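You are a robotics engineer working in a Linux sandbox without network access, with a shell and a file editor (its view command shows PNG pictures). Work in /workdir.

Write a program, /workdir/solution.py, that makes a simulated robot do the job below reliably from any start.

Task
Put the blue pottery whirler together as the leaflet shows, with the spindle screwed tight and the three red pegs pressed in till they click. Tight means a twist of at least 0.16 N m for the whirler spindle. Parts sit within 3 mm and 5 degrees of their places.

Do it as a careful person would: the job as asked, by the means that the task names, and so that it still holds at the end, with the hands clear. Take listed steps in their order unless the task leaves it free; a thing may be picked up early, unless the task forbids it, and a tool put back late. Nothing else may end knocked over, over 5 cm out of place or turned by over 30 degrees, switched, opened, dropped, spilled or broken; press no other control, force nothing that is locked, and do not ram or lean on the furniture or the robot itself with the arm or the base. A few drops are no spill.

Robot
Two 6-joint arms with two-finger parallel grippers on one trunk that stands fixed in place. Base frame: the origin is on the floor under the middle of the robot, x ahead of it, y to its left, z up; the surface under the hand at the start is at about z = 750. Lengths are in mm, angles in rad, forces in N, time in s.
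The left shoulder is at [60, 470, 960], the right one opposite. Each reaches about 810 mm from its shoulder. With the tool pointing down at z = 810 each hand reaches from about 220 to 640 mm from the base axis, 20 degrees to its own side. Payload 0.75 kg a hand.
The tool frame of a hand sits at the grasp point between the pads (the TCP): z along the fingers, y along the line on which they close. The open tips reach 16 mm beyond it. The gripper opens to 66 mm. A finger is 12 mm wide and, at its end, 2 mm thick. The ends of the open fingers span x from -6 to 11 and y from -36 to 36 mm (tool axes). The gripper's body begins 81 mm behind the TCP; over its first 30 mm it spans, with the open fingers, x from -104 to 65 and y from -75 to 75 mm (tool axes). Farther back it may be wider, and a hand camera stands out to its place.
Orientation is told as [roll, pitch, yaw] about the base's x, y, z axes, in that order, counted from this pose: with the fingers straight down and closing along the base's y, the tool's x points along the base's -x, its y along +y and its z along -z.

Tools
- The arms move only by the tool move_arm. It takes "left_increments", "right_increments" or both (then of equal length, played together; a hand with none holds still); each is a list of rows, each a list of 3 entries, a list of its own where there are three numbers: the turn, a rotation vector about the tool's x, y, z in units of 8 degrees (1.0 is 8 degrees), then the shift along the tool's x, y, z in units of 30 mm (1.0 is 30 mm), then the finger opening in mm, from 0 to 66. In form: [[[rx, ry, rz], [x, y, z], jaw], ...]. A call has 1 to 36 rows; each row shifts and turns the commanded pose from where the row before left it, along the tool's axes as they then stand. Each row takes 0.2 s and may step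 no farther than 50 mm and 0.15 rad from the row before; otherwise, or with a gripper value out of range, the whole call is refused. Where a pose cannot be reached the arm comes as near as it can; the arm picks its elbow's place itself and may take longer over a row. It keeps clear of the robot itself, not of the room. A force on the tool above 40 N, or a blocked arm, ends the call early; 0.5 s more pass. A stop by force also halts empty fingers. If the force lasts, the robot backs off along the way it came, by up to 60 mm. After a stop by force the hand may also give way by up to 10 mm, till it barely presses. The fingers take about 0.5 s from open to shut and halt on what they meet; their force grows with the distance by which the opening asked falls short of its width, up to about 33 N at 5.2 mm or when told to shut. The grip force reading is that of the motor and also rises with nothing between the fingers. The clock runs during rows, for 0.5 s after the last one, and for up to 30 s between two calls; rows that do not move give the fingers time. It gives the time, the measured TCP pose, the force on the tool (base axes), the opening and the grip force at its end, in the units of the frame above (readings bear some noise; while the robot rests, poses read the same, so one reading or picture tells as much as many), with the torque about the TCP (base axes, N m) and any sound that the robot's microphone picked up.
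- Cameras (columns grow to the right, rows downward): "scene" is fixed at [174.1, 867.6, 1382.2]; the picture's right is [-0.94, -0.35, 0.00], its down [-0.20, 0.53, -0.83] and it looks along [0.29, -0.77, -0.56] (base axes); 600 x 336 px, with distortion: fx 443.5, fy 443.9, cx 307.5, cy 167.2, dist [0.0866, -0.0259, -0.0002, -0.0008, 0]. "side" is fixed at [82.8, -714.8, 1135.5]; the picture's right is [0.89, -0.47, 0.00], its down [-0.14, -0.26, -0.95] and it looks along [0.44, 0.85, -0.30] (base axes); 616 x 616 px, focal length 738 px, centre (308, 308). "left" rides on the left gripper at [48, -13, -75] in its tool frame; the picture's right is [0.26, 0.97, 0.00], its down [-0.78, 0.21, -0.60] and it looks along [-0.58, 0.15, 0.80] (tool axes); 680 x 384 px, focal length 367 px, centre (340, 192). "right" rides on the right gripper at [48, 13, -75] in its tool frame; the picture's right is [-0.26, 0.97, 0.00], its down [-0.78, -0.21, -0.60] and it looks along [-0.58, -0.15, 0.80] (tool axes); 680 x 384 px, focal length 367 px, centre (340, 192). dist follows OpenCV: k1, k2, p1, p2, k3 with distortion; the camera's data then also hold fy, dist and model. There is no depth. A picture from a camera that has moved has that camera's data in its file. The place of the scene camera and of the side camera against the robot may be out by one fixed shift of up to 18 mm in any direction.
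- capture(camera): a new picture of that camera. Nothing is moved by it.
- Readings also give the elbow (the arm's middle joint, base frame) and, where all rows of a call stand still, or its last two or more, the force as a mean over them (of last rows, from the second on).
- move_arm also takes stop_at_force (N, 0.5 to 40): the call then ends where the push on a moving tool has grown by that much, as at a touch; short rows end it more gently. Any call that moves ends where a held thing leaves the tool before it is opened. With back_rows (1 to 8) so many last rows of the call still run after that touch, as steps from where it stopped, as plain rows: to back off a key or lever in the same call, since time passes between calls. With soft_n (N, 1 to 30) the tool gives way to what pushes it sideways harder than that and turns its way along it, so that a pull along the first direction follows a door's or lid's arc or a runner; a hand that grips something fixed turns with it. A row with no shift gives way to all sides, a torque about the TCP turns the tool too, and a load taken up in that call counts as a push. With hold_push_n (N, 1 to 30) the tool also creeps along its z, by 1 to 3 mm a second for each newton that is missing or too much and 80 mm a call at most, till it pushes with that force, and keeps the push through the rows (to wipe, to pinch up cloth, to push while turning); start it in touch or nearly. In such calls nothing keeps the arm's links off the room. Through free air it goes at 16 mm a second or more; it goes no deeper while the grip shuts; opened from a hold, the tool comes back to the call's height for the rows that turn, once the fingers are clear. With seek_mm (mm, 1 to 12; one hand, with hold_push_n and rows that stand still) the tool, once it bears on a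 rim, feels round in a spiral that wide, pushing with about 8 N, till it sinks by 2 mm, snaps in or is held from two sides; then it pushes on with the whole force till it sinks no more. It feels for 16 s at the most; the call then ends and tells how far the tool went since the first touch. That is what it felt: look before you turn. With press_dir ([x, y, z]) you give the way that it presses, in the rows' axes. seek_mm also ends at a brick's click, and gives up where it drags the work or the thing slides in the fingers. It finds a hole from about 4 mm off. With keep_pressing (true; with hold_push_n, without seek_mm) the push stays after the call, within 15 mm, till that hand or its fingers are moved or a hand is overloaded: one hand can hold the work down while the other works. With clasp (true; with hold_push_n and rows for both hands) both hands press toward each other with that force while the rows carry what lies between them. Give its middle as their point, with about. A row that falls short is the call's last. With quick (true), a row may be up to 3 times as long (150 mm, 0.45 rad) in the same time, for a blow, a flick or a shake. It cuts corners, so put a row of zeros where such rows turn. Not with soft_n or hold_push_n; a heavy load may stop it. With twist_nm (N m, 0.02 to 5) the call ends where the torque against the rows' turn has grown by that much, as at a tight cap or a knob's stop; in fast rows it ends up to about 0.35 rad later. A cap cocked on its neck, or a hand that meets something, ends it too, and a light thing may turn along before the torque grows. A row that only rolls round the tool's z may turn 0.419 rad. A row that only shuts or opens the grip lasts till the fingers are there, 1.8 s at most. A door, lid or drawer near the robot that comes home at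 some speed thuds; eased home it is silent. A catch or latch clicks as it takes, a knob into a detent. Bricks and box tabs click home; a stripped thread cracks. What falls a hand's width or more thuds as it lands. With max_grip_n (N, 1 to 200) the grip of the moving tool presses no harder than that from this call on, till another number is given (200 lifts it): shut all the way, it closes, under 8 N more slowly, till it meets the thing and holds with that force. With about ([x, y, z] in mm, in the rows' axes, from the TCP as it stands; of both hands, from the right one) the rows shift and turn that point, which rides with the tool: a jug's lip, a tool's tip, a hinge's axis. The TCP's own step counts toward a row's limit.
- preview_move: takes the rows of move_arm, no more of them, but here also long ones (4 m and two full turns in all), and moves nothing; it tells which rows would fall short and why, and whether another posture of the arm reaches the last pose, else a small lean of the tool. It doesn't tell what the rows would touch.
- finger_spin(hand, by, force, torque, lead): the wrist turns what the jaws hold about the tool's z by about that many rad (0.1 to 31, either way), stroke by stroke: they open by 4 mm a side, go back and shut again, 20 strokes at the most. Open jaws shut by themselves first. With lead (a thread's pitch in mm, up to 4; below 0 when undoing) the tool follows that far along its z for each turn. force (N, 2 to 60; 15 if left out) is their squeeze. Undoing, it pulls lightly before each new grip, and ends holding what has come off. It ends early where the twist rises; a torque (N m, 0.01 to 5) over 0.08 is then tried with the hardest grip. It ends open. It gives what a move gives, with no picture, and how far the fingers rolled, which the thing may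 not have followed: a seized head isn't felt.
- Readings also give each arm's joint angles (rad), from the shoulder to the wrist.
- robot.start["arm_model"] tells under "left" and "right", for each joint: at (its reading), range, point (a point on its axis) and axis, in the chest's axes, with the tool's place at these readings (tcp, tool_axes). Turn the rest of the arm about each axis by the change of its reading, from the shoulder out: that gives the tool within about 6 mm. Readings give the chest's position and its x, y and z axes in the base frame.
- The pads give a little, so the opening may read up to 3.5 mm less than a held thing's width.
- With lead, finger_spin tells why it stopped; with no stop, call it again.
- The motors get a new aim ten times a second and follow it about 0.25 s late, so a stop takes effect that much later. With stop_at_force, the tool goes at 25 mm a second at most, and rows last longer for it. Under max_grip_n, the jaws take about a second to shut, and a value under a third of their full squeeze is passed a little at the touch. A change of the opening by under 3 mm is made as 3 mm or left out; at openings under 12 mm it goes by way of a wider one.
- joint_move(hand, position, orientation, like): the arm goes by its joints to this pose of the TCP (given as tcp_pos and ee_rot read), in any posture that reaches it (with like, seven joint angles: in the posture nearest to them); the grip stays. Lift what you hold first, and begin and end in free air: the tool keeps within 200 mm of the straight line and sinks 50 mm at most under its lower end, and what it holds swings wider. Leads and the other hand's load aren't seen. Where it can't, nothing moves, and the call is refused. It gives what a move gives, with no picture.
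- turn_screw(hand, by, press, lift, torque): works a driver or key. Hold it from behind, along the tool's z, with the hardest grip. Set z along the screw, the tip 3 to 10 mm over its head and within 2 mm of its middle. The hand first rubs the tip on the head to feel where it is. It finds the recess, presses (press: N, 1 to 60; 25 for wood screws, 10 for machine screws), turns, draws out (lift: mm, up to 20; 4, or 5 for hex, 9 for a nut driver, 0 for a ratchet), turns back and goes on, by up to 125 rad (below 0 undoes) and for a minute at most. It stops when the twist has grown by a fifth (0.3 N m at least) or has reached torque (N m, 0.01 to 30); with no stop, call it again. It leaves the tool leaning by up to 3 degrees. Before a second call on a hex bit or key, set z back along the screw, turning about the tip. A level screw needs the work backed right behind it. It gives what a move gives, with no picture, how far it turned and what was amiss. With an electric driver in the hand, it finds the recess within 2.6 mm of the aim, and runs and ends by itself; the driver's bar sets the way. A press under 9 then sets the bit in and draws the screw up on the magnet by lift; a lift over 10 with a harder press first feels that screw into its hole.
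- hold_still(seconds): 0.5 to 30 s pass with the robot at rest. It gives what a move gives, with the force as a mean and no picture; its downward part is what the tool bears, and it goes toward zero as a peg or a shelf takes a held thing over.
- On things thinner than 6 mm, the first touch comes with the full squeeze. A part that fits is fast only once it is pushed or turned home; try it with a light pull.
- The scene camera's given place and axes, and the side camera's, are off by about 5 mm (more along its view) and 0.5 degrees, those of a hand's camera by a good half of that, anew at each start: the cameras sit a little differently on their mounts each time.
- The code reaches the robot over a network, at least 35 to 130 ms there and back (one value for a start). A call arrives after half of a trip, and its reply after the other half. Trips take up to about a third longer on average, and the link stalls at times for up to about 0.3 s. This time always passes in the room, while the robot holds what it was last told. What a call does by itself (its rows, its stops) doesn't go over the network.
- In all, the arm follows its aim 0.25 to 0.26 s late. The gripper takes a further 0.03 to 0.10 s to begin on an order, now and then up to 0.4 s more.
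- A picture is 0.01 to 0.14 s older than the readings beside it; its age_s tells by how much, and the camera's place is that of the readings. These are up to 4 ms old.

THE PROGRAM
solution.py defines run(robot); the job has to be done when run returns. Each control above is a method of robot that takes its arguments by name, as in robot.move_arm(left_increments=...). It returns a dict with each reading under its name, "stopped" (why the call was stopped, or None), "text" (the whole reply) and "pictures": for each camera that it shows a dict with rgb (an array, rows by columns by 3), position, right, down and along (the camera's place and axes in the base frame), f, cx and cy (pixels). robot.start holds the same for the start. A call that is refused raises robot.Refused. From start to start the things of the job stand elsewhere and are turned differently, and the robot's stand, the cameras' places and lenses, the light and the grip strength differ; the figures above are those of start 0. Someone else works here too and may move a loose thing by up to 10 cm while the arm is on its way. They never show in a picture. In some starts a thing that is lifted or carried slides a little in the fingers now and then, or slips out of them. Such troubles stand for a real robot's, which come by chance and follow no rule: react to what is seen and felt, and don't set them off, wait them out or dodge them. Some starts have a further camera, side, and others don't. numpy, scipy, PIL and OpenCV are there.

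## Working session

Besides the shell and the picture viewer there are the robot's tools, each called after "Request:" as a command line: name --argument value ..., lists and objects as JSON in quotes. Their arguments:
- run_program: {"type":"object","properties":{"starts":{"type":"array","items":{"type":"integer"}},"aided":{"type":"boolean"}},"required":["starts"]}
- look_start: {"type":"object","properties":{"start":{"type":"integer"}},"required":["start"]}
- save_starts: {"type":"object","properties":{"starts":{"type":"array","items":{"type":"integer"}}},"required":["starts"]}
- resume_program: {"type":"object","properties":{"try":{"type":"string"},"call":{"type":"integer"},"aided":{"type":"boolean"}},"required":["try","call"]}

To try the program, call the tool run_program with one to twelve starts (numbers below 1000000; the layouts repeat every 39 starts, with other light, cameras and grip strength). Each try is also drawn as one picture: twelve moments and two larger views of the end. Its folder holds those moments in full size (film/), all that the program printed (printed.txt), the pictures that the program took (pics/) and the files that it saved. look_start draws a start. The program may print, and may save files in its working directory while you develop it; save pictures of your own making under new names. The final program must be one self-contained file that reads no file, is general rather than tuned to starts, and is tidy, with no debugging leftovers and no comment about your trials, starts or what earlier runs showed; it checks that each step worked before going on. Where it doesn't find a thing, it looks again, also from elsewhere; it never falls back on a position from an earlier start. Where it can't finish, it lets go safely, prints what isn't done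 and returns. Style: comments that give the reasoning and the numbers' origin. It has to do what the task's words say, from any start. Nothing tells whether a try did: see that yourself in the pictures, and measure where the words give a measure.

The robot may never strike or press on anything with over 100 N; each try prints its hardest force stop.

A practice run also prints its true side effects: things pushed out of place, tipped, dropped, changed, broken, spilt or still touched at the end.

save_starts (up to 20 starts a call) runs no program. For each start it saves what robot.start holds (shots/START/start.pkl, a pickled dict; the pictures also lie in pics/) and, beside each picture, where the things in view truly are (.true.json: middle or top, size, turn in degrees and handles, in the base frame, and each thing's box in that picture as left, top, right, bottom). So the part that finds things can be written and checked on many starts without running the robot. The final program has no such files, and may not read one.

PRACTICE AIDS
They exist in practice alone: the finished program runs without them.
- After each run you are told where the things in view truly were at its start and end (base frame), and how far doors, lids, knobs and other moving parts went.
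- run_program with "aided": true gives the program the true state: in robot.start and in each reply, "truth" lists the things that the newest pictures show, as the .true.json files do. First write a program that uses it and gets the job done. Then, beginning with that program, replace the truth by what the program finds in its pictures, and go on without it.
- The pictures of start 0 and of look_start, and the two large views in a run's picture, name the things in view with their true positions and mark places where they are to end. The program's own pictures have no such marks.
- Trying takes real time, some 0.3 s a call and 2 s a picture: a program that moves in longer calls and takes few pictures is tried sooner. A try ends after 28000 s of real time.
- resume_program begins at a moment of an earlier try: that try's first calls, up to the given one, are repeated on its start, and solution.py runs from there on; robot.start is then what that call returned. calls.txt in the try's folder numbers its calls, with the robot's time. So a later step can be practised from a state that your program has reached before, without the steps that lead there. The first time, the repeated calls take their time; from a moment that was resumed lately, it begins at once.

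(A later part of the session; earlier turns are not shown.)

```bash
cd /workdir; cat src/p2_shapes.py src/p3_vision.py
```

```text
# -------------------------------------------------------------- part models

class Piece:
    """A convex (radius, height) profile, turned about z or swept along an outline."""

    def __init__(self, profile, outline=None, at=(0, 0), step=3.0):
        self.profile = np.array(profile, float)
        self.at = np.r_[at, 0.0]
        self.round = outline is None
        if self.round:
            count = 72 if self.profile[:, 0].max() > 30 else 32
            # Slightly enlarged, so that the polygon's sides straddle the circle.
            outline = circle(1 + (np.pi / count) ** 2 / 2.5, 0, count)[:, :2]
        outline = np.array(outline, float)
        sides = np.roll(outline, -1, 0) - outline
        self.walls = unit(np.c_[sides[:, 1], -sides[:, 0]])
        self.widths = (self.walls * outline).sum(1)
        runs = np.roll(self.profile, -1, 0) - self.profile
        faces = unit(np.c_[runs[:, 1], -runs[:, 0]])
        real = self.profile[:, 0] + np.roll(self.profile[:, 0], -1) > 0  # The axis is no face.
        self.faces, self.levels = faces[real], (faces * self.profile).sum(1)[real]
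        corners = np.array([np.c_[outline * r, np.full(len(outline), z)] for r, z in self.profile])
        normals = unit(np.array([np.c_[self.walls * a, np.full(len(outline), b)] for a, b in faces]))
        edges = []  # Point, direction, and the normals of the two faces that meet there.
        for i, j in np.ndindex(corners.shape[:2]):
            start = corners[i, j]
            for end, other in ((corners[i, (j + 1) % len(outline)], normals[i - 1, j]),
                               (corners[(i + 1) % len(corners), j], normals[i, j - 1])):
                length = norm(end - start)
                if length > 0.3 and normals[i, j] @ other < 0.99999 and norm((start + end)[:2]) > 0.2:
                    count = max(1, int(length / step + 0.43))
                    edges += [(self.at + start + (end - start) * (k + 0.5) / count,
                               (end - start) / length, normals[i, j], other) for k in range(count)]
        self.edges = np.array(edges)

    def distance(self, points):
        """At most the distance to the surface; below 0 inside."""
        points = points - self.at
        if self.round:
            radius = np.hypot(points[..., 0], points[..., 1])
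        else:
            radius = (points[..., :2] @ self.walls.T - self.widths).max(-1) + 1
        return (np.stack([radius, points[..., 2]], -1) @ self.faces.T - self.levels).max(-1)


def rod(*profile, **options):
    """A piece without a bore, from the outer points of its profile."""
    return Piece([(0, profile[0][1]), *profile, (0, profile[-1][1])], **options)


def block(half_x, half_y, bottom, top, angle=0.0, **options):
    corners = np.array([[1, -1], [1, 1], [-1, 1], [-1, -1]]) * [half_x, half_y]
    return rod((1, bottom), (1, top), outline=corners @ turn(Z, angle)[:2, :2].T, **options)


def drawn_circle(radius, height, at=(0, 0)):
    """Edges for a circle that shows on a top face, such as the dark of a hole."""
    count = int(np.clip(3 * radius, 12, 48))
    points, up = circle(radius, height, count), np.tile(Z, (count, 1))
    return np.stack([points + np.r_[at, 0], unit(np.cross(up, points)), up, -up], 1)


PROBES = np.geomspace(1, 70, 10)[:, None]  # Where along a line of sight a part may hide its own edge.


class Shape:
    """A part's model: its edges for the cameras, its body for keeping clear.

    marks are points on it that show its colour. rests lists how it can lie on
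    a flat top (the pose over the touched point, for heading 0); headings is how
    many different headings the search tries.
    """

    def __init__(self, name, pieces, colour=None, marks=(), drawn=(), rests=(np.eye(4),), headings=(0.0,)):
        self.name, self.pieces, self.colour = name, pieces, colour
        self.marks, self.rests, self.headings = np.array(marks, float), np.array(rests), np.array(headings)
        edges = list(drawn)
        for piece in pieces:
            bare = np.ones(len(piece.edges), bool)
            for other in pieces:
                if other is not piece:
                    bare &= other.distance(piece.edges[:, 0]) > 0.05
            edges.append(piece.edges[bare])
        self.edges = np.vstack(edges)
        # Creases of under 60 degrees are too faint to count on, except as outlines.
        self.sharp = (self.edges[:, 2] * self.edges[:, 3]).sum(1) < 0.52
        self.planes = (self.edges[:, 2:] * self.edges[:, :1]).sum(2)
        self.low, self.high = self.edges[:, 0].min(0), self.edges[:, 0].max(0)
        self.middle = (self.low + self.high) / 2
        self.radius = norm(self.edges[:, 0] - self.middle, axis=1).max()
        self.skin = self.edges[scattered(len(self.edges), 120), 0]

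    def distance(self, points):
        return np.min([piece.distance(points) for piece in self.pieces], 0)

    def seen(self, pose, eye, most=None):
        """Points and directions (own frame) of the edges that show from eye."""
        points, along = self.edges[:, 0], self.edges[:, 1]
        eye = carry(inv(pose), eye[None])[0]
        a, b = (self.edges[:, 2:] @ eye > self.planes).T
        shows = np.flatnonzero((a != b) | (a & self.sharp))
        if most:
            shows = shows[scattered(len(shows), most)]
        probes = points[shows, None] + unit(eye - points[shows])[:, None] * PROBES
        shows = shows[(self.distance(probes) > -0.15).all(1)]
        return points[shows], along[shows]


def lying(height, rise=0.0):
    """A pin-like part on its side, its top end toward +x and raised by the angle rise."""
    return shift(Z * height) @ turn(Y, np.pi / 2 - rise)


# The parts' dimensions were measured in close pictures of them. Foot, head, rings
# and board have their origin in the middle of their underside; spindle and peg
# have it half way along, with z toward the end that is up in the whirler.
FOOT_TOP, FOOT_BOSS = 42.0, 24.0
SPINDLE_TIP, HEX_BOTTOM, HEX_TOP, SPINDLE_TOP = -37.0, -28.0, -12.0, 37.0
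PEG_TIP, PEG_SHOULDER, PEG_TOP = -21.0, -10.2, 21.0
HEAD_TOP, HUB, RING_RADIUS = 40.0, 21.0, 19.0
BOSSES = circle(56, HEAD_TOP, 3)
BOARD_TOP, POST_TOP = 18.0, 26.0
POSTS = np.array([[x, -30, POST_TOP] for x in (-90, -15, 60)], float)

FOOT = Shape(
    'foot',
    [rod((68, 0), (68, 13.3), (61, 19.7), (50, 23.6), (36, 26.4), (24, 28.3)),
     Piece([(6.7, 27), (FOOT_BOSS, 27), (FOOT_BOSS, 39.5), (21.8, FOOT_TOP), (6.7, FOOT_TOP)])],
    'blue', np.r_[circle(58, 21, 10), circle(36, 27, 6)], [drawn_circle(5.24, 39.5)])
# The spindle lies on its hexagon. Its shaft rests on the same top (8 degrees
# down), or on the board's edge (12 degrees up), where it may have rolled onto a corner.
SPINDLE = Shape(
    'spindle',
    [rod((1, HEX_BOTTOM), (1, HEX_TOP), outline=carry(turn(Z, np.pi / 6), circle(17.32, 0, 6))[:, :2]),
     rod((8, HEX_TOP - 0.5), (8, 35.5), (6.5, SPINDLE_TOP)),
     rod((4.6, SPINDLE_TIP), (4.6, HEX_BOTTOM + 0.5))],
    'grey', np.outer([0, -22, -16, -8, 8, 16, 24, 32], Z),
    rests=[lying(13.3, -8 * DEG), lying(21, 12 * DEG), lying(22.5, 12 * DEG) @ turn(Z, 30 * DEG)], headings=around(36))
PEG = Shape(
    'peg',
    [rod((8, PEG_SHOULDER), (8, 18.3), (5.3, PEG_TOP)), rod((3, PEG_TIP), (4, -20), (4, PEG_SHOULDER + 0.5))],
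    'red', np.outer([3, -7, -2, 8, 13, 18], Z), rests=[lying(8)], headings=around(24))
WASHER = Shape('washer', [Piece([(8.6, 0), (RING_RADIUS, 0), (RING_RADIUS, 7), (8.6, 7)])],
               'grey', circle(16, 7, 10))
# The ball ring's cage is 5.3 thick; its balls stand out to 8.
BALL_RING = Shape('ball ring', [Piece([(8.4, 1.35), (RING_RADIUS, 1.35), (RING_RADIUS, 6.65), (8.4, 6.65)])],
                  'warm', circle(17.5, 6.65, 10))
THICKNESS = {WASHER: 7.0, BALL_RING: 8.0}
# The head's round pieces are searched for first, because they need no heading.
RIM = Shape('rim', [Piece([(66, 26), (80, 26), (80, HEAD_TOP), (66, HEAD_TOP)]), rod((HUB, 0), (HUB, HEAD_TOP))],
            'grey', np.r_[[HEAD_TOP * Z], circle(14, HEAD_TOP, 3), circle(70, HEAD_TOP, 12)])
HEAD = Shape(
    'head',
    RIM.pieces
    + [block(23.5, 3.65, 30, HEAD_TOP, angle, at=middle[:2], step=5)
       for angle, middle in zip(around(3), -circle(43, 0, 3))]
    + [block(14, 3.65, 30, HEAD_TOP, angle, at=middle[:2], step=5)
       for angle, middle in zip(around(3), circle(33.5, 0, 3))]
    + [Piece([(4.8, 26), (11, 26), (11, HEAD_TOP), (4.8, HEAD_TOP)], at=boss[:2]) for boss in BOSSES],
    'grey', RIM.marks, headings=around(90)[:30])
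BOARD = Shape(
    'board', [block(125, 60, 0, BOARD_TOP, step=8)]
    + [rod((14, BOARD_TOP), (14, POST_TOP), (6, POST_TOP + 5), at=post[:2], step=30) for post in POSTS],
    drawn=[drawn_circle(r, BOARD_TOP, (x, 30)) for x, r in ((-90, 4.6), (-30, 4.6), (30, 4.6), (95, 5.3))],
    headings=around(120))
# The leaflet is 420 wide and 306 tall, and leans back by 30 degrees from its lower edge.
LEANING = shift(5 * Z) @ turn(Y, 30 * DEG)
SHEET = Shape('sheet', [block(1, 210, 0, 306, step=14)], 'grey', grid([-1], spread(200, 50), [12, 150]),
              rests=[LEANING], headings=spread(21, 3) * DEG)
LEAFLET = Shape('leaflet', [block(70, 210, 0, 306, at=(69, 0), step=14)])  # With the stand behind it.

# A finger as its outline in the hand's camera gives it: corners as x, distance out
# from the jaw's face, z. It is a wedge whose middle lies 2.6 off the tool's axis,
# with a round lump at its root.
PAD_X, FINGERTIP, OPEN = 2.6, 16.0, 66.0
WEDGE = np.array([[PAD_X + side * x, out, z] for side in (-1, 1) for x, out, z in
                  ((5.1, 0, FINGERTIP), (5.1, 2.8, FINGERTIP), (28.5, 6.8, -62), (22, 34.3, -62))])
LUMP = np.array([[x, out, z] for out in (8, 34) for x, z in ((0, -48), (24, -45), (32, -53), (34, -66), (0, -66))])


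def both_fingers(points, width):
    return np.array([(points + Y * width / 2) * [1, side, 1] for side in (-1, 1)])


class OpenFingers:
    """The open fingers as a model to fit: they show how the camera sits on its hand."""

    colour = None

    @staticmethod
    def seen(pose, eye, most=None):
        eye = carry(inv(pose), eye[None])
        points, along = [], []
        for corners in both_fingers(WEDGE, OPEN):
            rays = corners - eye
            outline = corners[cv2.convexHull(np.float32(rays[:, :2] / rays[:, 2:]), returnPoints=False)[:, 0]]
            for start, end in zip(outline, np.roll(outline, -1, 0)):
                points += list(np.linspace(start, end, 2 + int(norm(end - start) ** 0.7 * 2.5))[1:-1])
                along += [unit(end - start)] * (len(points) - len(along))
        near_tip = np.flatnonzero(np.array(points)[:, 2] > -30)
        if most:
            near_tip = near_tip[scattered(len(near_tip), most)]
        return np.array(points)[near_tip], np.array(along)[near_tip]


# -------------------------------------------------------------------- vision

GLARE = 248  # Pixels this bright have lost their colour.


class View:
    """A hand camera's picture, and where that camera stood."""

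    def __init__(self, picture, arm):
        self.arm, self.width = arm, arm.width
        told = frame(np.c_[picture['right'], picture['down'], picture['along']], picture['position'])
        self.q = arm.untold(told @ inv(arm.mount))
        self.rgb = picture['rgb']
        self.focal, self.centre = picture['f'], np.array([picture['cx'], picture['cy']]) - 0.5
        self.size = np.array(self.rgb.shape[1::-1])
        self.place()

    def place(self):
        """Take up the arm's present calibration, and blank out the fingers."""
        self.camera, self.tool = self.arm.camera(self.q), self.arm.tool(self.q)
        self.eye = spot(self.camera)
        self.free, self.maps = self.between_fingers(self.arm, self.width), {}

    def between_fingers(self, arm, width=OPEN):
        """The pixels that an arm's fingers leave free."""
        mask = np.ones(self.rgb.shape[:2], np.uint8)
        for corners in (*both_fingers(WEDGE, width), *both_fingers(LUMP, width)):
            self.blank(mask, carry(self.camera @ inv(arm.lens()), corners))
        return mask

    def blank(self, mask, points):
        points = points[(points - self.eye) @ self.camera[:3, 2] > 5]
        if len(points):
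            outline = cv2.convexHull(np.int32(np.clip(self.project(points), -5000, 5000)))
            cv2.fillConvexPoly(mask, outline, 0)
            cv2.polylines(mask, [outline], True, 0, 7)

    def beside(self, things):
        """The free pixels that none of these things covers."""
        mask = self.free.copy()
        for thing in things:
            self.blank(mask, carry(thing.pose, thing.shape.edges[:, 0]))
        return mask

    def project(self, points):
        local = (points - self.eye) @ self.camera[:3, :3]
        return local[..., :2] / np.maximum(local[..., 2:], 1) * self.focal + self.centre

    def look_up(self, image, pixels, outside=0):
        u, v = np.moveaxis(np.clip(pixels + 0.5, 2, self.size - 3).astype(int), -1, 0)
        return np.where((u > 2) & (v > 2) & (u < self.size[0] - 3) & (v < self.size[1] - 3), image[v, u], outside)

    def shows(self, points):
        return self.look_up(self.free, self.project(points)) > 0

    def tints(self):
        """Per pixel, log(red / blue) and log(red / green): these ignore brightness."""
        red, green, blue = np.log(cv2.blur(self.rgb, (3, 3)).astype(np.float32) + 8).transpose(2, 0, 1)
        return red - blue, red - green

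    def wood(self):
        """Tints from the middle of the work area, most of which is bare table."""
        points = grid(np.arange(280, 620, 8), np.arange(-220, 340, 8), [TABLE])
        pixels = self.project(points[self.shows(points)])
        pixels = pixels[self.look_up(self.rgb[..., 0], pixels) < GLARE]
        return np.array([self.look_up(tint, pixels) for tint in self.tints()])

    def colour(self, name):
        """How well each pixel has a colour (0 to 1), judged against the table's wood."""
        if name not in self.maps:
            warmth, redness = (tint - wood for tint, wood in zip(self.tints(), self.arm.wood))
            margin = {'blue': -0.6 - warmth, 'red': redness - 0.4,
                      'grey': np.minimum(-0.15 - warmth, warmth + 1.0),
                      'warm': np.minimum(warmth + 0.15, 0.4 - redness)}[name]  # Wood and brass.
            fits = np.clip(0.5 + margin * 6, 0, 1)
            if name in ('grey', 'warm'):  # In glare, wood and metal look alike.
                fits[self.rgb[..., :2].min(2) >= GLARE] = 0.55
            self.maps[name] = np.where(self.free, fits, 0.3).astype(np.float32)
        return self.maps[name]

    def stark(self):
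        """The picture with departures from the wood's colour stressed, and shadows on it subdued."""
        if 'stark' not in self.maps:
            warmth, redness = self.arm.wood
            wood = unit(np.exp([0, -redness, -warmth]))
            self.maps['stark'] = self.rgb @ np.float32(2 * np.eye(3) - 1.3 * np.outer(wood, wood))
        return self.maps['stark']

    def edge_maps(self, slack):
        """For eight directions, how clear an edge runs that way within slack pixels."""
        if 0 not in self.maps:
            smooth = cv2.GaussianBlur(self.stark(), (0, 0), 0.8)
            dx, dy = cv2.Sobel(smooth, -1, 1, 0, scale=1 / 8), cv2.Sobel(smooth, -1, 0, 1, scale=1 / 8)
            xx, xy, yy = (dx * dx).sum(2), (dx * dy).sum(2), (dy * dy).sum(2)
            across = [s * s * xx - 2 * s * c * xy + c * c * yy for c, s, _ in np.float32(circle(1, 0, 16)[:8])]
            # Wood grain and noise stay under 3 grey levels a pixel; 15 is a sure edge.
            strength = np.clip((np.sqrt(xx + yy) - 3) / 12, 0, 1) * self.free
            self.maps[0] = np.uint8([255 * strength * np.clip(a / (xx + yy + 1), 0, 1) ** 4 for a in across])
        if slack not in self.maps:
            wide, narrow = (cv2.getStructuringElement(cv2.MORPH_ELLIPSE, (2 * r + 1,) * 2) for r in (slack, slack // 2))
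            maps = np.array([cv2.dilate(m, wide) // 2 + cv2.dilate(m, narrow) // 2 for m in self.maps[0]])
            maps[:, self.free == 0] = maps[:, [0, -1]] = maps[:, :, [0, -1]] = 70  # Unseen: neither for nor against.
            self.maps[slack] = maps
        return self.maps[slack]

    def rate(self, shape, poses, offsets, slack):
        """Scores (0 to 1) for each pose at each offset; edges may be slack mm off."""
        middle = offsets.mean(0)
        pixels = self.focal * slack / norm(spot(poses[0]) + middle - self.eye)
        maps = self.edge_maps(int(np.clip(round(pixels), 1, 12)))
        axes = self.camera[:3, :3]
        moves = np.float32(offsets @ axes)[:, None]

        def indices(points):
            local = np.float32((points - self.eye) @ axes) + moves
            scale = self.focal / np.maximum(local[..., 2], 1)
            return [np.clip(local[..., k] * scale + np.float32(self.centre[k] + 0.5), 0, self.size[k] - 1).astype(int)
                    for k in (1, 0)]

        scores = []
        for pose in poses:
            points, along = shape.seen(pose, self.eye - middle, 90)
            points, along = carry(pose, points), along @ pose[:3, :3].T
            du, dv = (self.project(points + middle + along) - self.project(points + middle)).T
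            ways = np.round(np.arctan2(dv, du) * 8 / np.pi).astype(int) % 8
            score = maps[(ways, *indices(points))].mean(1) / 255
            if shape.colour:
                score = 0.7 * score + 0.3 * self.colour(shape.colour)[tuple(indices(carry(pose, shape.marks)))].mean(1)
            scores.append(score)
        return np.array(scores)

    def edges(self, points, along, reach):
        """Look reach pixels to both sides of model edges for the picture's edge.

        Gives the normals in the picture, how far along them the edge lies, its
        contrast, and whether the place can be seen at all.
        """
        pixels = self.project(points)
        tangents = unit(self.project(points + 0.2 * along) - pixels)
        normals = np.c_[-tangents[:, 1], tangents[:, 0]]
        steps = spread(reach + 1.5, 0.5)
        where = (pixels[:, None, None] + steps[:, None, None] * normals[:, None, None]
                 + spread(1.5, 1.5)[:, None] * tangents[:, None, None])
        samples = cv2.remap(self.stark(), np.float32(where.reshape(len(points), -1, 2)), None, cv2.INTER_LINEAR,
                            borderMode=cv2.BORDER_REPLICATE)
        profile = samples.reshape(where.shape[:3] + (3,)).mean(2)
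        slope = norm(profile[:, 4:] - profile[:, :-4], axis=2)
        before, here, after, steps = slope[:, :-2], slope[:, 1:-1], slope[:, 2:], steps[3:-3]
        peaks = here * (here >= before) * (here > after)
        best = np.arange(len(points)), (peaks * np.exp(-0.8 * (steps / reach) ** 2)).argmax(1)
        bend = np.minimum(before[best] - 2 * here[best] + after[best], -1e-6)
        offsets = steps[best[1]] + np.clip(0.25 * (before[best] - after[best]) / bend, -0.5, 0.5)
        clear = self.look_up(self.free, pixels) * self.look_up(self.free, pixels + offsets[:, None] * normals)
        return normals, offsets, peaks[best] * clear, clear > 0


def doubt(sizes, axes=np.eye(4)):
    """The information matrix of a pose known to these sizes (mm, degrees) along axes."""
    rotation = np.kron(np.eye(2), axes[:3, :3])
    return rotation @ np.diag((np.array(sizes, float) * ([1] * 3 + [DEG] * 3)) ** -2.0) @ rotation.T


class Fit:
    """A model drawn onto the edges in some views, starting from a guess.

    match is the share of its visible edges that the pictures confirm, visible the
    share that is in view, and knowledge the information that the edges gave.
    """

    def __init__(self, shape, guess, views, prior, slack=3.0):
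        self.shape, self.pose = shape, guess
        widest = np.clip(slack * views[-1].focal / norm(spot(guess) - views[-1].eye), 3, 14)
        for reach in np.r_[np.geomspace(widest, 2, 5), 1.5]:
            rows, offsets, contrast, clear = (np.concatenate(column) for column in
                                              zip(*[self.compare(view, reach) for view in views]))
            step, drift = np.zeros(6), between(guess, self.pose)
            for _ in range(6):
                # Faint edges count less, and far ones are likely something else's.
                weights = np.clip((contrast - 7) / 14, 0, 1) / (1 + ((offsets - rows @ step) * 4 / reach) ** 2)
                self.knowledge = rows.T @ (rows * weights[:, None])
                step = np.linalg.solve(self.knowledge + prior, rows.T @ (weights * offsets) - prior @ drift)
            self.pose = nudge(self.pose, step)
        self.visible = clear.mean()
        self.match = ((contrast > 10) & (np.abs(offsets - rows @ step) < 1)).sum() / (clear.sum() + 3)
        self.tint = 1.0
        if shape.colour:
            marks = carry(self.pose, shape.marks)
            tints = [view.look_up(view.colour(shape.colour), view.project(marks))[view.shows(marks)] for view in views]
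            self.tint = (np.concatenate(tints).sum() + 0.25) / (sum(map(len, tints)) + 0.5)

    def compare(self, view, reach):
        points, along = self.shape.seen(self.pose, view.eye)
        points = carry(self.pose, points)
        normals, offsets, contrast, clear = view.edges(points, along @ self.pose[:3, :3].T, reach)
        # How each point's picture moves along its normal as the model shifts and turns.
        local = (points - view.eye) @ view.camera[:3, :3]
        inward = -(normals * local[:, :2]).sum(1) / local[:, 2]
        pull = np.c_[normals, inward] * view.focal / local[:, 2:] @ view.camera[:3, :3].T
        return np.c_[pull, np.cross(points - spot(self.pose), pull)], offsets, contrast, clear


def best_poses(views, shape, poses, offsets, slack, count=3):
    """The best-rated poses that lie clearly apart, as (score, pose)."""
    scores = np.mean([view.rate(shape, poses, offsets, slack) for view in views], 0)
    found = []
    for _ in range(min(count, len(offsets))):
        which, where = np.unravel_index(scores.argmax(), scores.shape)
        found.append((scores[which, where], shift(offsets[where]) @ poses[which]))
        scores[np.ix_(norm(poses[:, :3, :3] - poses[which, :3, :3], axis=(1, 2)) < 0.6,
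                      norm(offsets - offsets[where], axis=1) < 4 * slack)] = 0
    return found


def scan(views, shape, places, step, known=()):
    """Guesses (score, pose, views that show it) for a part that rests on any of these places."""
    poses = (turn(Z, shape.headings)[:, None] @ shape.rests).reshape(-1, 4, 4)
    middles = places + carry(poses[0], shape.middle[None])
    # The part's colour must show there from most sides; that spares most of the search.
    shown, votes = np.zeros((2, len(views), len(places)))
    for k, view in enumerate(views):
        shown[k] = view.look_up(view.beside(known), view.project(middles)) * (norm(middles - view.eye, axis=1) < 560)
        there = shown[k] > 0
        if len(poses) > 1:
            tint, marks = cv2.dilate(view.colour(shape.colour), np.ones((5, 5))), middles[there, None]
        else:
            tint, marks = view.colour(shape.colour), places[there, None] + shape.marks[::2]
        votes[k, there] = view.look_up(tint, view.project(marks), 0.4).mean(1)
    keep = votes.sum(0) > 0.57 * shown.sum(0) + 0.02
    if len(poses) > 1:  # So must edges, close by.
        busy = [view.look_up(cv2.blur(view.edge_maps(0).max(0), (25, 25)), view.project(middles)) for view in views]
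        keep &= ((np.array(busy) - 25.0) * shown).sum(0) > 0
    places, shown = places[keep], shown[:, keep]
    # Wood shows round a real part, but not round things on the floor.
    round_about = places[:, None] + circle(min(shape.radius, 85) + 8, 0, 8)
    wood = [view.look_up(view.colour('warm'), view.project(round_about), 0.3).mean(1) for view in views]
    keep = ((np.array(wood) - 0.42) * shown).sum(0) > 0
    # Which edges show depends on the direction of sight, so the search goes by tiles.
    places, shown, found = places[keep], shown[:, keep], []
    tiles = np.unique(places // 70, axis=0, return_inverse=True)[1].ravel()
    for tile in np.unique(tiles):
        own = places[tiles == tile]
        worth = shown[:, tiles == tile].mean(1) ** 2 / norm([view.eye for view in views] - own.mean(0), axis=1)
        best = [views[k] for k in np.argsort(-worth)[:3] if worth[k] > 0.3 * worth.max()]
        found += [(*guess, best) for guess in best_poses(best[:2], shape, poses, own, 0.7 * step, 2)]
    return sorted(found, key=lambda guess: -guess[0])
```

```bash
cd /workdir; cat src/p4_room.py src/p5_arm.py src/p7_hands.py
```

```text
# ------------------------------------------------------------- keeping clear

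class Thing:
    """A part and where it is believed to be."""

    def __init__(self, shape, pose):
        self.shape, self.pose = shape, pose

    @property
    def middle(self):
        return carry(self.pose, self.shape.middle[None])[0]

    def distance(self, points):
        """Exact enough within 25 mm; farther off, the distance to a ball or box round it."""
        distance = norm(points - self.middle, axis=-1) - self.shape.radius
        near = distance < 100
        if near.any():
            local = carry(inv(self.pose), points[near])
            boxed = np.maximum(self.shape.low - local, local - self.shape.high).max(-1)
            boxed[boxed < 25] = self.shape.distance(local[boxed < 25])
            distance[near] = boxed
        return distance


def finger_points():
    """Points all over a finger's wedge, closest together at its tip."""
    tips, roots = WEDGE[[0, 1, 4, 5]], WEDGE[[2, 3, 6, 7]]
    rings = tips + (roots - tips) * (np.array([0, 4, 8, 13, 19, 26, 34, 44, 55, 66, 78]) / 78)[:, None, None]
    return np.concatenate([rings, (rings[:, :2] + rings[:, 2:]) / 2], 1).reshape(-1, 3)


FINGER = np.r_[finger_points(), LUMP]
# The gripper's body in the tool's frame, measured with the other hand's camera:
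# the fingers' rail, the camera, the large box opposite it, and the wrist.
BOX = grid([-116, -88, -62], [-24, 0, 24], [-98, -120, -142])
BODY = np.r_[grid([-29, 0, 29], spread(74, 18.5), [-77]), grid([-29, 29], spread(74, 37), [-104]),
             grid([44, 65], [-32, 0, 32], [-74, -96]), BOX, circle(32, -135, 6), circle(32, -170, 6)]
BODY_MARGIN = 7.0  # Covers the gaps between the body's points.


def off_line(points, start, end):
    """Distances of points from stretches (one stretch for each set of points)."""
    run, points = (end - start)[:, None], points - start[:, None]
    share = np.clip((points * run).sum(-1) / (run * run).sum(-1), 0, 1)
    return norm(points - share[..., None] * run, axis=-1)


class Room:
    """What stands on the table, and how a hand gets past it."""

    def __init__(self, things=(), unknown=50.0):
        self.things, self.chance = list(things), np.random.default_rng(1)
        self.unknown = unknown  # Till all parts are found, anything may lie this high anywhere.
        self.wall = 540.0       # Till the leaflet is found, it may rise anywhere beyond this x.

    def of(self, shape):
        return [thing for thing in self.things if thing.shape is shape]

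    def distance(self, points, table=True):
        x, _, z = np.moveaxis(points, -1, 0)
        # The robot's own platform ends at x = 165 and is 100 higher than the table.
        distance = np.maximum(x - 170, z - TABLE - 105)
        if table:
            # Fingers may come 2 closer to the table than to things: a touch there does no harm.
            distance = np.minimum(distance, z - TABLE - self.unknown + 2)
        if self.wall and not self.of(LEAFLET):
            distance = np.minimum(distance, (self.wall - x) * np.cos(30 * DEG) + (z - TABLE) * np.sin(30 * DEG))
        for thing in self.things:
            distance = np.minimum(distance, thing.distance(points))
        return distance

    def clearance(self, arm, q, jaw, load=None):
        """For each posture, the least room round arm, fingers and load."""
        elbow, wrist, tool = (arm.base() @ link for link in arm.links(q + arm.error[:6]))
        forearm = spot(wrist)[:, None] + (spot(elbow) - spot(wrist))[:, None] * np.array([[0], [0.2], [0.4]])
        points = [carry(tool, both_fingers(FINGER, jaw).reshape(-1, 3)), carry(tool, BODY), forearm]
        margins = [0, BODY_MARGIN, 50]
        if load:
            points, margins = points + [carry(tool @ load.pose, load.shape.skin)], margins + [0]
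        margins = np.repeat(margins, [len(part[0]) for part in points])
        room = (self.distance(np.concatenate(points, 1)) - margins).min(1)
        # The gripper must also stay off its own forearm, upper arm and shoulder.
        shoulder = np.tile(spot(arm.shoulder), (len(q), 1))
        folded = ((off_line(carry(tool, BOX), spot(elbow), spot(wrist)).min(1) < 42)
                  | (off_line(points[1], shoulder, spot(elbow)).min(1) < 70)
                  | (off_line(points[1], shoulder, shoulder - 110 * Z).min(1) < 95))
        return np.where(folded | (arm.leeway(q) < -0.05), -1, room)

    def ways(self, arm, goal):
        """Ways to try: straight in the joints, arching up from the shoulder, or backing into the open first."""
        yield [goal]
        for rise, fold in grid([0.12, 0.25, 0.4], [1, 0]):
            high = np.clip(np.array([arm.q, goal]) + [0, -rise, fold * rise, 0, 0, 0], LOWEST, HIGHEST)
            yield from ([high.mean(0), goal], [high[0], goal], [high[1], goal], [*high, goal])
        exits = []
        for end in (arm.q, goal):
            near = np.clip(end + self.chance.normal(size=(120, 6)) * 55 / LEVERS, LOWEST, HIGHEST)
            room = [np.minimum(self.clearance(arm, end + share * (near - end), arm.width, arm.load), 70 * share)
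                    for share in (0.25, 0.5, 1)]
            exits.append(near[np.argsort(-np.sum(room, 0))[:3]])
        for first, last in itertools.product(*exits):
            middle = (first + last) / 2
            yield from ([first, last, goal], [first, np.r_[middle[0], PARKED[1:3], middle[3:]], last, goal],
                        [first, np.r_[first[0], PARKED[1:]], np.r_[last[0], PARKED[1:]], last, goal])

    def route(self, arm, goal, margin=22.0):
        """Postures that lead the arm to goal, or None. Near a tight end, the way may be as tight."""
        ends = np.minimum(self.clearance(arm, np.array([arm.q, goal]), arm.width, arm.load) - 2.5, margin)
        for way in self.ways(arm, goal):
            steps = np.concatenate([np.linspace(a, b, 3 + int(np.abs((b - a) * LEVERS).sum() / 25))
                                    for a, b in zip([arm.q] + way, way)])
            from_ends = np.abs((steps[:, None] - [arm.q, goal]) * LEVERS).max(2)
            needed = np.minimum(margin, (ends + 0.15 * from_ends).min(1))
            if all((self.clearance(arm, steps[part], arm.width, arm.load) >= needed[part]).all()
                   for part in (slice(2, None, 4), slice(None))):
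                return way
        return None


LEVERS = np.array([500, 500, 380, 180, 200, 100])  # Roughly how far the gripper goes per rad of each joint.
PARKED = np.array([0.0, -0.5, 2.0, 0.0, 1.6, 0.0])  # Hand high in front of its own shoulder.


# ---------------------------------------------------------------- arm control

# Measured on the joints: friction holds each one still until its aim is
# DEADBAND away, gravity draws it SAG off its aim, and each new aim lands JITTER
# off at random.
DEADBAND = np.array([5, 12.8, 6.5, 4, 2, 8]) / 1000
SAG = np.array([0, 12, -7, 0, 4, 0]) / 1000
JITTER = 0.003


class Arm(Chain):
    """Drives one arm along joint paths, making up for friction and sag."""

    def __init__(self, robot, name):
        super().__init__(name)
        self.robot, self.name = robot, name
        self.jaw, self.sag, self.deadband = OPEN, SAG, DEADBAND
        self.other = None
        self.load = None  # What the fingers hold, with its pose in the tool's frame.
        self.wood = np.array([0.42, 0.13])  # The table's tints in this camera, till they are measured.
        self.read(robot.start)
        self.aim = self.q.copy()

    def read(self, reply):
        told = shift(reply[self.name + '_tcp_pos'])
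        told[:3, :3] = Rotation.from_euler('xyz', reply[self.name + '_ee_rot']).as_matrix()
        self.q = self.untold(told @ FINGERS_DOWN)
        self.width = reply[self.name + '_width']
        self.force = np.array(reply[self.name + '_contact_force'])
        self.reply = reply

    def report(self, reply):
        """A resting arm creeps too, so each reply is read for both."""
        self.read(reply)
        self.other.read(reply)

    @property
    def pose(self):
        return self.tool(self.q)

    def rows(self, poses):
        """move_arm rows that lead through these commanded poses."""
        steps = between(np.eye(4), inv(poses[:-1]) @ poses[1:])
        return [[(step[3:] / (8 * DEG)).tolist(), (step[:3] / 30).tolist(), float(self.jaw)] for step in steps]

    def play(self, aims, **options):
        """Send joint aims as rows; tells whether all of them ran."""
        rows = self.rows(self.told(np.array([self.aim, *aims])))
        for first in range(0, len(rows), 36):
            self.report(self.robot.move_arm(**{self.name + '_increments': rows[first:first + 36]}, **options))
            if self.reply['stopped']:
                self.aim = self.q.copy()  # A stop leaves the command where the arm is.
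                return False
        self.aim = np.array(aims[-1])
        return True

    def paced(self, start, end, pace):
        """Aims from start to end, at most pace mm and pace / 330 rad apart."""
        fine = self.told(np.linspace(start, end, 20))
        steps = between(fine[:-1], fine[1:])
        effort = 19 * max(norm(steps[:, :3], axis=1).max(), 330 * norm(steps[:, 3:], axis=1).max()) / pace
        if effort < 3:
            return list(np.linspace(start, end, int(effort) + 2)[1:])
        speeds = np.r_[0.4, np.ones(int(effort)), 0.5, 0.2]  # Ease in and out, so nothing swings.
        return list(start + np.outer(np.cumsum(speeds) / speeds.sum(), end - start))

    def follow(self, path, pace=42.0, free=True, **options):
        """Go through these postures (free: touching nothing); tells whether it ran unstopped."""
        aims, here, aim = [], self.q, self.aim
        for goal in path:
            # A moving joint's aim leads by the deadband; a resting one's sits in its middle.
            way = np.sign(goal - here) * (np.abs(goal - here) > 0.001)
            lead = way * self.deadband - self.sag
            aims += self.paced(aim, goal + lead, pace)
            here, aim = goal, goal + lead
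        before = self.q
        if not self.play(aims, **options):
            return False
        if free:
            # What a joint has fallen short by tells its sag and friction in this posture.
            short = np.clip(goal - self.q, -0.012, 0.012) * (way != 0)
            stuck = np.abs(self.q - before) < 0.001
            short = np.where(stuck, way * np.maximum(np.abs(short), 0.004), short)
            self.sag = np.clip(self.sag - 0.38 * short, -0.06, 0.06)
            self.deadband = np.clip(self.deadband + 0.15 * short * way, 0.6 * DEADBAND, 1.7 * DEADBAND)
        return True

    def settle(self, goal, point=(0, 0, 0), within=0.7, weights=(1, 1, 1), tries=10):
        """Inch on till a point of the tool is where goal has it; gives the miss.

        Each joint that is moved adds its jitter, so only those are moved that
        gain more than they risk. A degree of turn counts as half a millimetre.
        """
        scale, tip = np.r_[weights, [0.5 / DEG] * 3], shift(point)
        for attempt in range(tries + 1):
            miss = between(self.pose @ tip, goal @ tip) * scale
            if norm(miss) < within or attempt == tries:
                return miss / scale
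            levers = (between(self.pose @ tip, self.tool(self.q + 1e-4 * np.eye(6)) @ tip) * scale).T / 1e-4
            choices = []
            for chosen in grid(*[(0, 1)] * 6)[1:]:
                steps = np.linalg.lstsq(levers * chosen, miss, rcond=0.02)[0]
                risk = (chosen * (JITTER * norm(levers, axis=0)) ** 2).sum()
                choices.append((norm(miss - levers @ steps) ** 2 + 0.4 * risk, steps))
            if not self.follow([self.q + min(choices, key=lambda choice: choice[0])[1]], pace=15):
                raise Trouble(self.reply['stopped'])

    def grip(self, jaw, rows=3, **options):
        """Set the fingers and give them time."""
        self.jaw = jaw
        return self.play([self.aim] * rows, **options)


# ------------------------------------------------- taking and fitting a part

class Hold:
    """The ways to hold a part: pinched across its axis, the tool tilted about the line of the pinch.

    The fingertips reach depth beyond the pinched point, which is at one of
    heights on the axis. thickness is what lies between the pads, and gap how far
    each finger stays off it on the way there.
    """

    def __init__(self, thickness, gap, heights, depth, tilts, spins=around(72), best_tilt=0.0):
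        self.thickness, self.jaw, self.pad = thickness, thickness + 2 * gap, np.array([PAD_X, 0, FINGERTIP - depth])
        heights, tilts = grid(heights, np.unique(np.r_[tilts, np.negative(tilts)])).T
        self.tools = shift(np.outer(heights, Z)) @ FINGERS_DOWN @ turn(Y, tilts * DEG) @ shift(-self.pad)
        self.costs = 0.03 * np.abs(np.abs(tilts) - best_tilt) + 0.02 * np.abs(heights - heights[0])
        self.spins = spins


# Spindle and pegs lie flat and end upright, so a tool tilted by about 45 degrees to
# their axis is equally far from the vertical at both ends of the way. The head's
# spokes leave room for 8 mm of fingertip beside its hub.
HOLDS = {
    SPINDLE: Hold(16, 8, [4, 12, 20, 27], 4.5, [42, 46, 50, 55, 60, 66], best_tilt=45),
    PEG: Hold(16, 7, [4, 9], 3.2, [42, 46, 50, 55, 60, 66], best_tilt=45),
    WASHER: Hold(38, 7, [3.5], 4, [0, 8, 16, 24, 32, 40, 46]),
    BALL_RING: Hold(38, 7, [4], 4.5, [0, 8, 16, 24, 32, 40, 46]),
    HEAD: Hold(42, 6, [HEAD_TOP], 7.5, [0, 4, 8], around(6)),
}
BACK_OFF = 55.0  # From this far before a grip or above a place, the hand takes a last look.


class Hands(Eyes):
    """Plans grips, takes parts up and lowers them into their places."""

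    def effort(self, arm, tools, jaw, things):
        """How awkward tool poses are (inf: impossible), with the ways back along the tool and straight up."""
        shape, tools = tools.shape[:-2], tools.reshape(-1, 4, 4)
        ways = np.array([tools, tools @ shift(-20 * Z), tools @ shift(-BACK_OFF * Z), shift(BACK_OFF * Z) @ tools])
        q = arm.solve(ways)
        leeway = arm.leeway(q).min(0)
        # Fingers that close askew to the table would scrape it with one tip.
        good = np.flatnonzero((leeway > 0) & (np.abs(q - q[0]).max((0, 2)) < 0.7) & (tools[:, 2, 2] < -0.3)
                              & (np.abs(tools[:, 2, 1]) < 0.4))
        room, costs = Room(things, unknown=0.0), np.full(len(tools), np.inf)
        least = np.full(len(good), 7.0)
        for postures, opening, reserve in zip(q, (jaw, jaw, OPEN, jaw), (0, 0, 3, 3)):
            if len(good):
                least = np.minimum(least, room.clearance(arm, postures[good], opening) - reserve)
                good, least = good[least > 0.6], least[least > 0.6]
        costs[good] = (0.12 * (7 - least) + 3 * np.maximum(0.25 - leeway[good], 0) + 3 * np.abs(tools[good, 2, 1])
                       + 0.15 * np.abs(q[0, good, 3]))
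        return costs.reshape(shape)

    def plan(self, thing, place, arms=None):
        """The best arm and grip (the tool in the part's frame), and the tool's pose at place; or None."""
        hold, best = HOLDS[thing.shape], (np.inf, None)
        there = [other for other in self.room.things if other is not thing] + [Thing(thing.shape, place)]
        for arm in arms or self.arms:
            grips = turn(Z, hold.spins) @ hold.tools[:, None]
            takes = self.effort(arm, thing.pose @ grips, hold.jaw, self.room.things)
            usable = np.flatnonzero(np.isfinite(takes).any(1))
            if len(usable):
                ends = place @ turn(Z, around(36)) @ hold.tools[usable, None]
                puts = self.effort(arm, ends, hold.jaw, there if thing.shape is not HEAD else there[:-1])
                totals = hold.costs[usable] + takes[usable].min(1) + puts.min(1)
                k = totals.argmin()
                if totals[k] < best[0]:
                    best = totals[k], (arm, grips[usable[k], takes[usable[k]].argmin()], ends[k, puts[k].argmin()])
        TRACE('plan', thing, best[0], best[1] and best[1][0])
        return best[1]

    def line(self, arm, goal, pace=20.0, **options):
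        """Move the tool straight to a pose."""
        start = arm.pose
        step = between(start, goal)
        shares = np.linspace(0, 1, 2 + int(norm(step[:3]) / 28))[1:]
        if not arm.follow(arm.solve(nudge(start, np.outer(shares, step))), pace, **options):
            raise Trouble(arm.reply['stopped'])

    def refit(self, thing, view, reach=8.0):
        """Fit a resting part to a new view, near where it was; gives the fit."""
        small = thing.shape in (PEG, SPINDLE)
        poses = nudge(thing.pose, np.outer(spread(12 if small else 0, 6) * DEG, np.eye(6)[5]))
        guess = best_poses([view], thing.shape, poses, grid(spread(reach, 1.3), spread(reach, 1.3), [0]), 1.2, 1)[0][1]
        return Fit(thing.shape, guess, [view], resting(thing.shape), 2)

    def take(self, arm, thing, grip):
        """Look at a part from close by, grip it and lift it."""
        hold = HOLDS[thing.shape]
        arm.jaw = OPEN
        self.travel(arm, arm.solve(thing.pose @ grip @ shift(-BACK_OFF * Z)))
        fit = self.refit(thing, self.look(arm))
        TRACE('before', thing, fit)
        thing.pose = fit.pose
        goal = thing.pose @ grip
        arm.jaw = hold.jaw
        self.line(arm, goal @ shift(-12 * Z))
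        miss = arm.settle(goal @ shift(-12 * Z), hold.pad, 1.5)
        TRACE('near', miss)
        self.line(arm, goal @ shift(-1 * Z), 8)
        miss = arm.settle(goal, hold.pad, 1.2, tries=4)
        TRACE('at', miss, arm.force)
        arm.grip(0, 5)
        TRACE('gripped', arm.width, between(arm.pose, goal), arm.force)
        self.room.things.remove(thing)
        arm.load = Thing(thing.shape, inv(arm.pose) @ thing.pose)
        self.line(arm, shift(BACK_OFF * Z) @ arm.pose)
        TRACE('lifted', arm.width, arm.force)

    def see_load(self, arm, view):
        """Fit the held part to a view. The pads fix it sideways; between them it may have slid or swung."""
        load, pad = arm.load, HOLDS[arm.load.shape].pad
        axis = unit(load.pose[:3, 2] * [1, 0, 1])
        flat = turn(np.cross(load.pose[:3, 2], axis)) @ shift(-spot(load.pose)) @ load.pose
        flat = shift(spot(load.pose) * [1, 0, 1]) @ flat
        poses = view.tool @ shift(pad) @ turn(Y, spread(16, 4) * DEG) @ shift(-pad) @ flat
        offsets = grid(spread(6, 1), [0], spread(6, 1.5)) @ view.tool[:3, :3].T
        guess = best_poses([view], load.shape, poses, offsets, 0.8, 1)[0][1]
        return Fit(load.shape, guess, [view], doubt([3, 0.5, 3, 1, 6, 1], view.tool), 1.5)
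```

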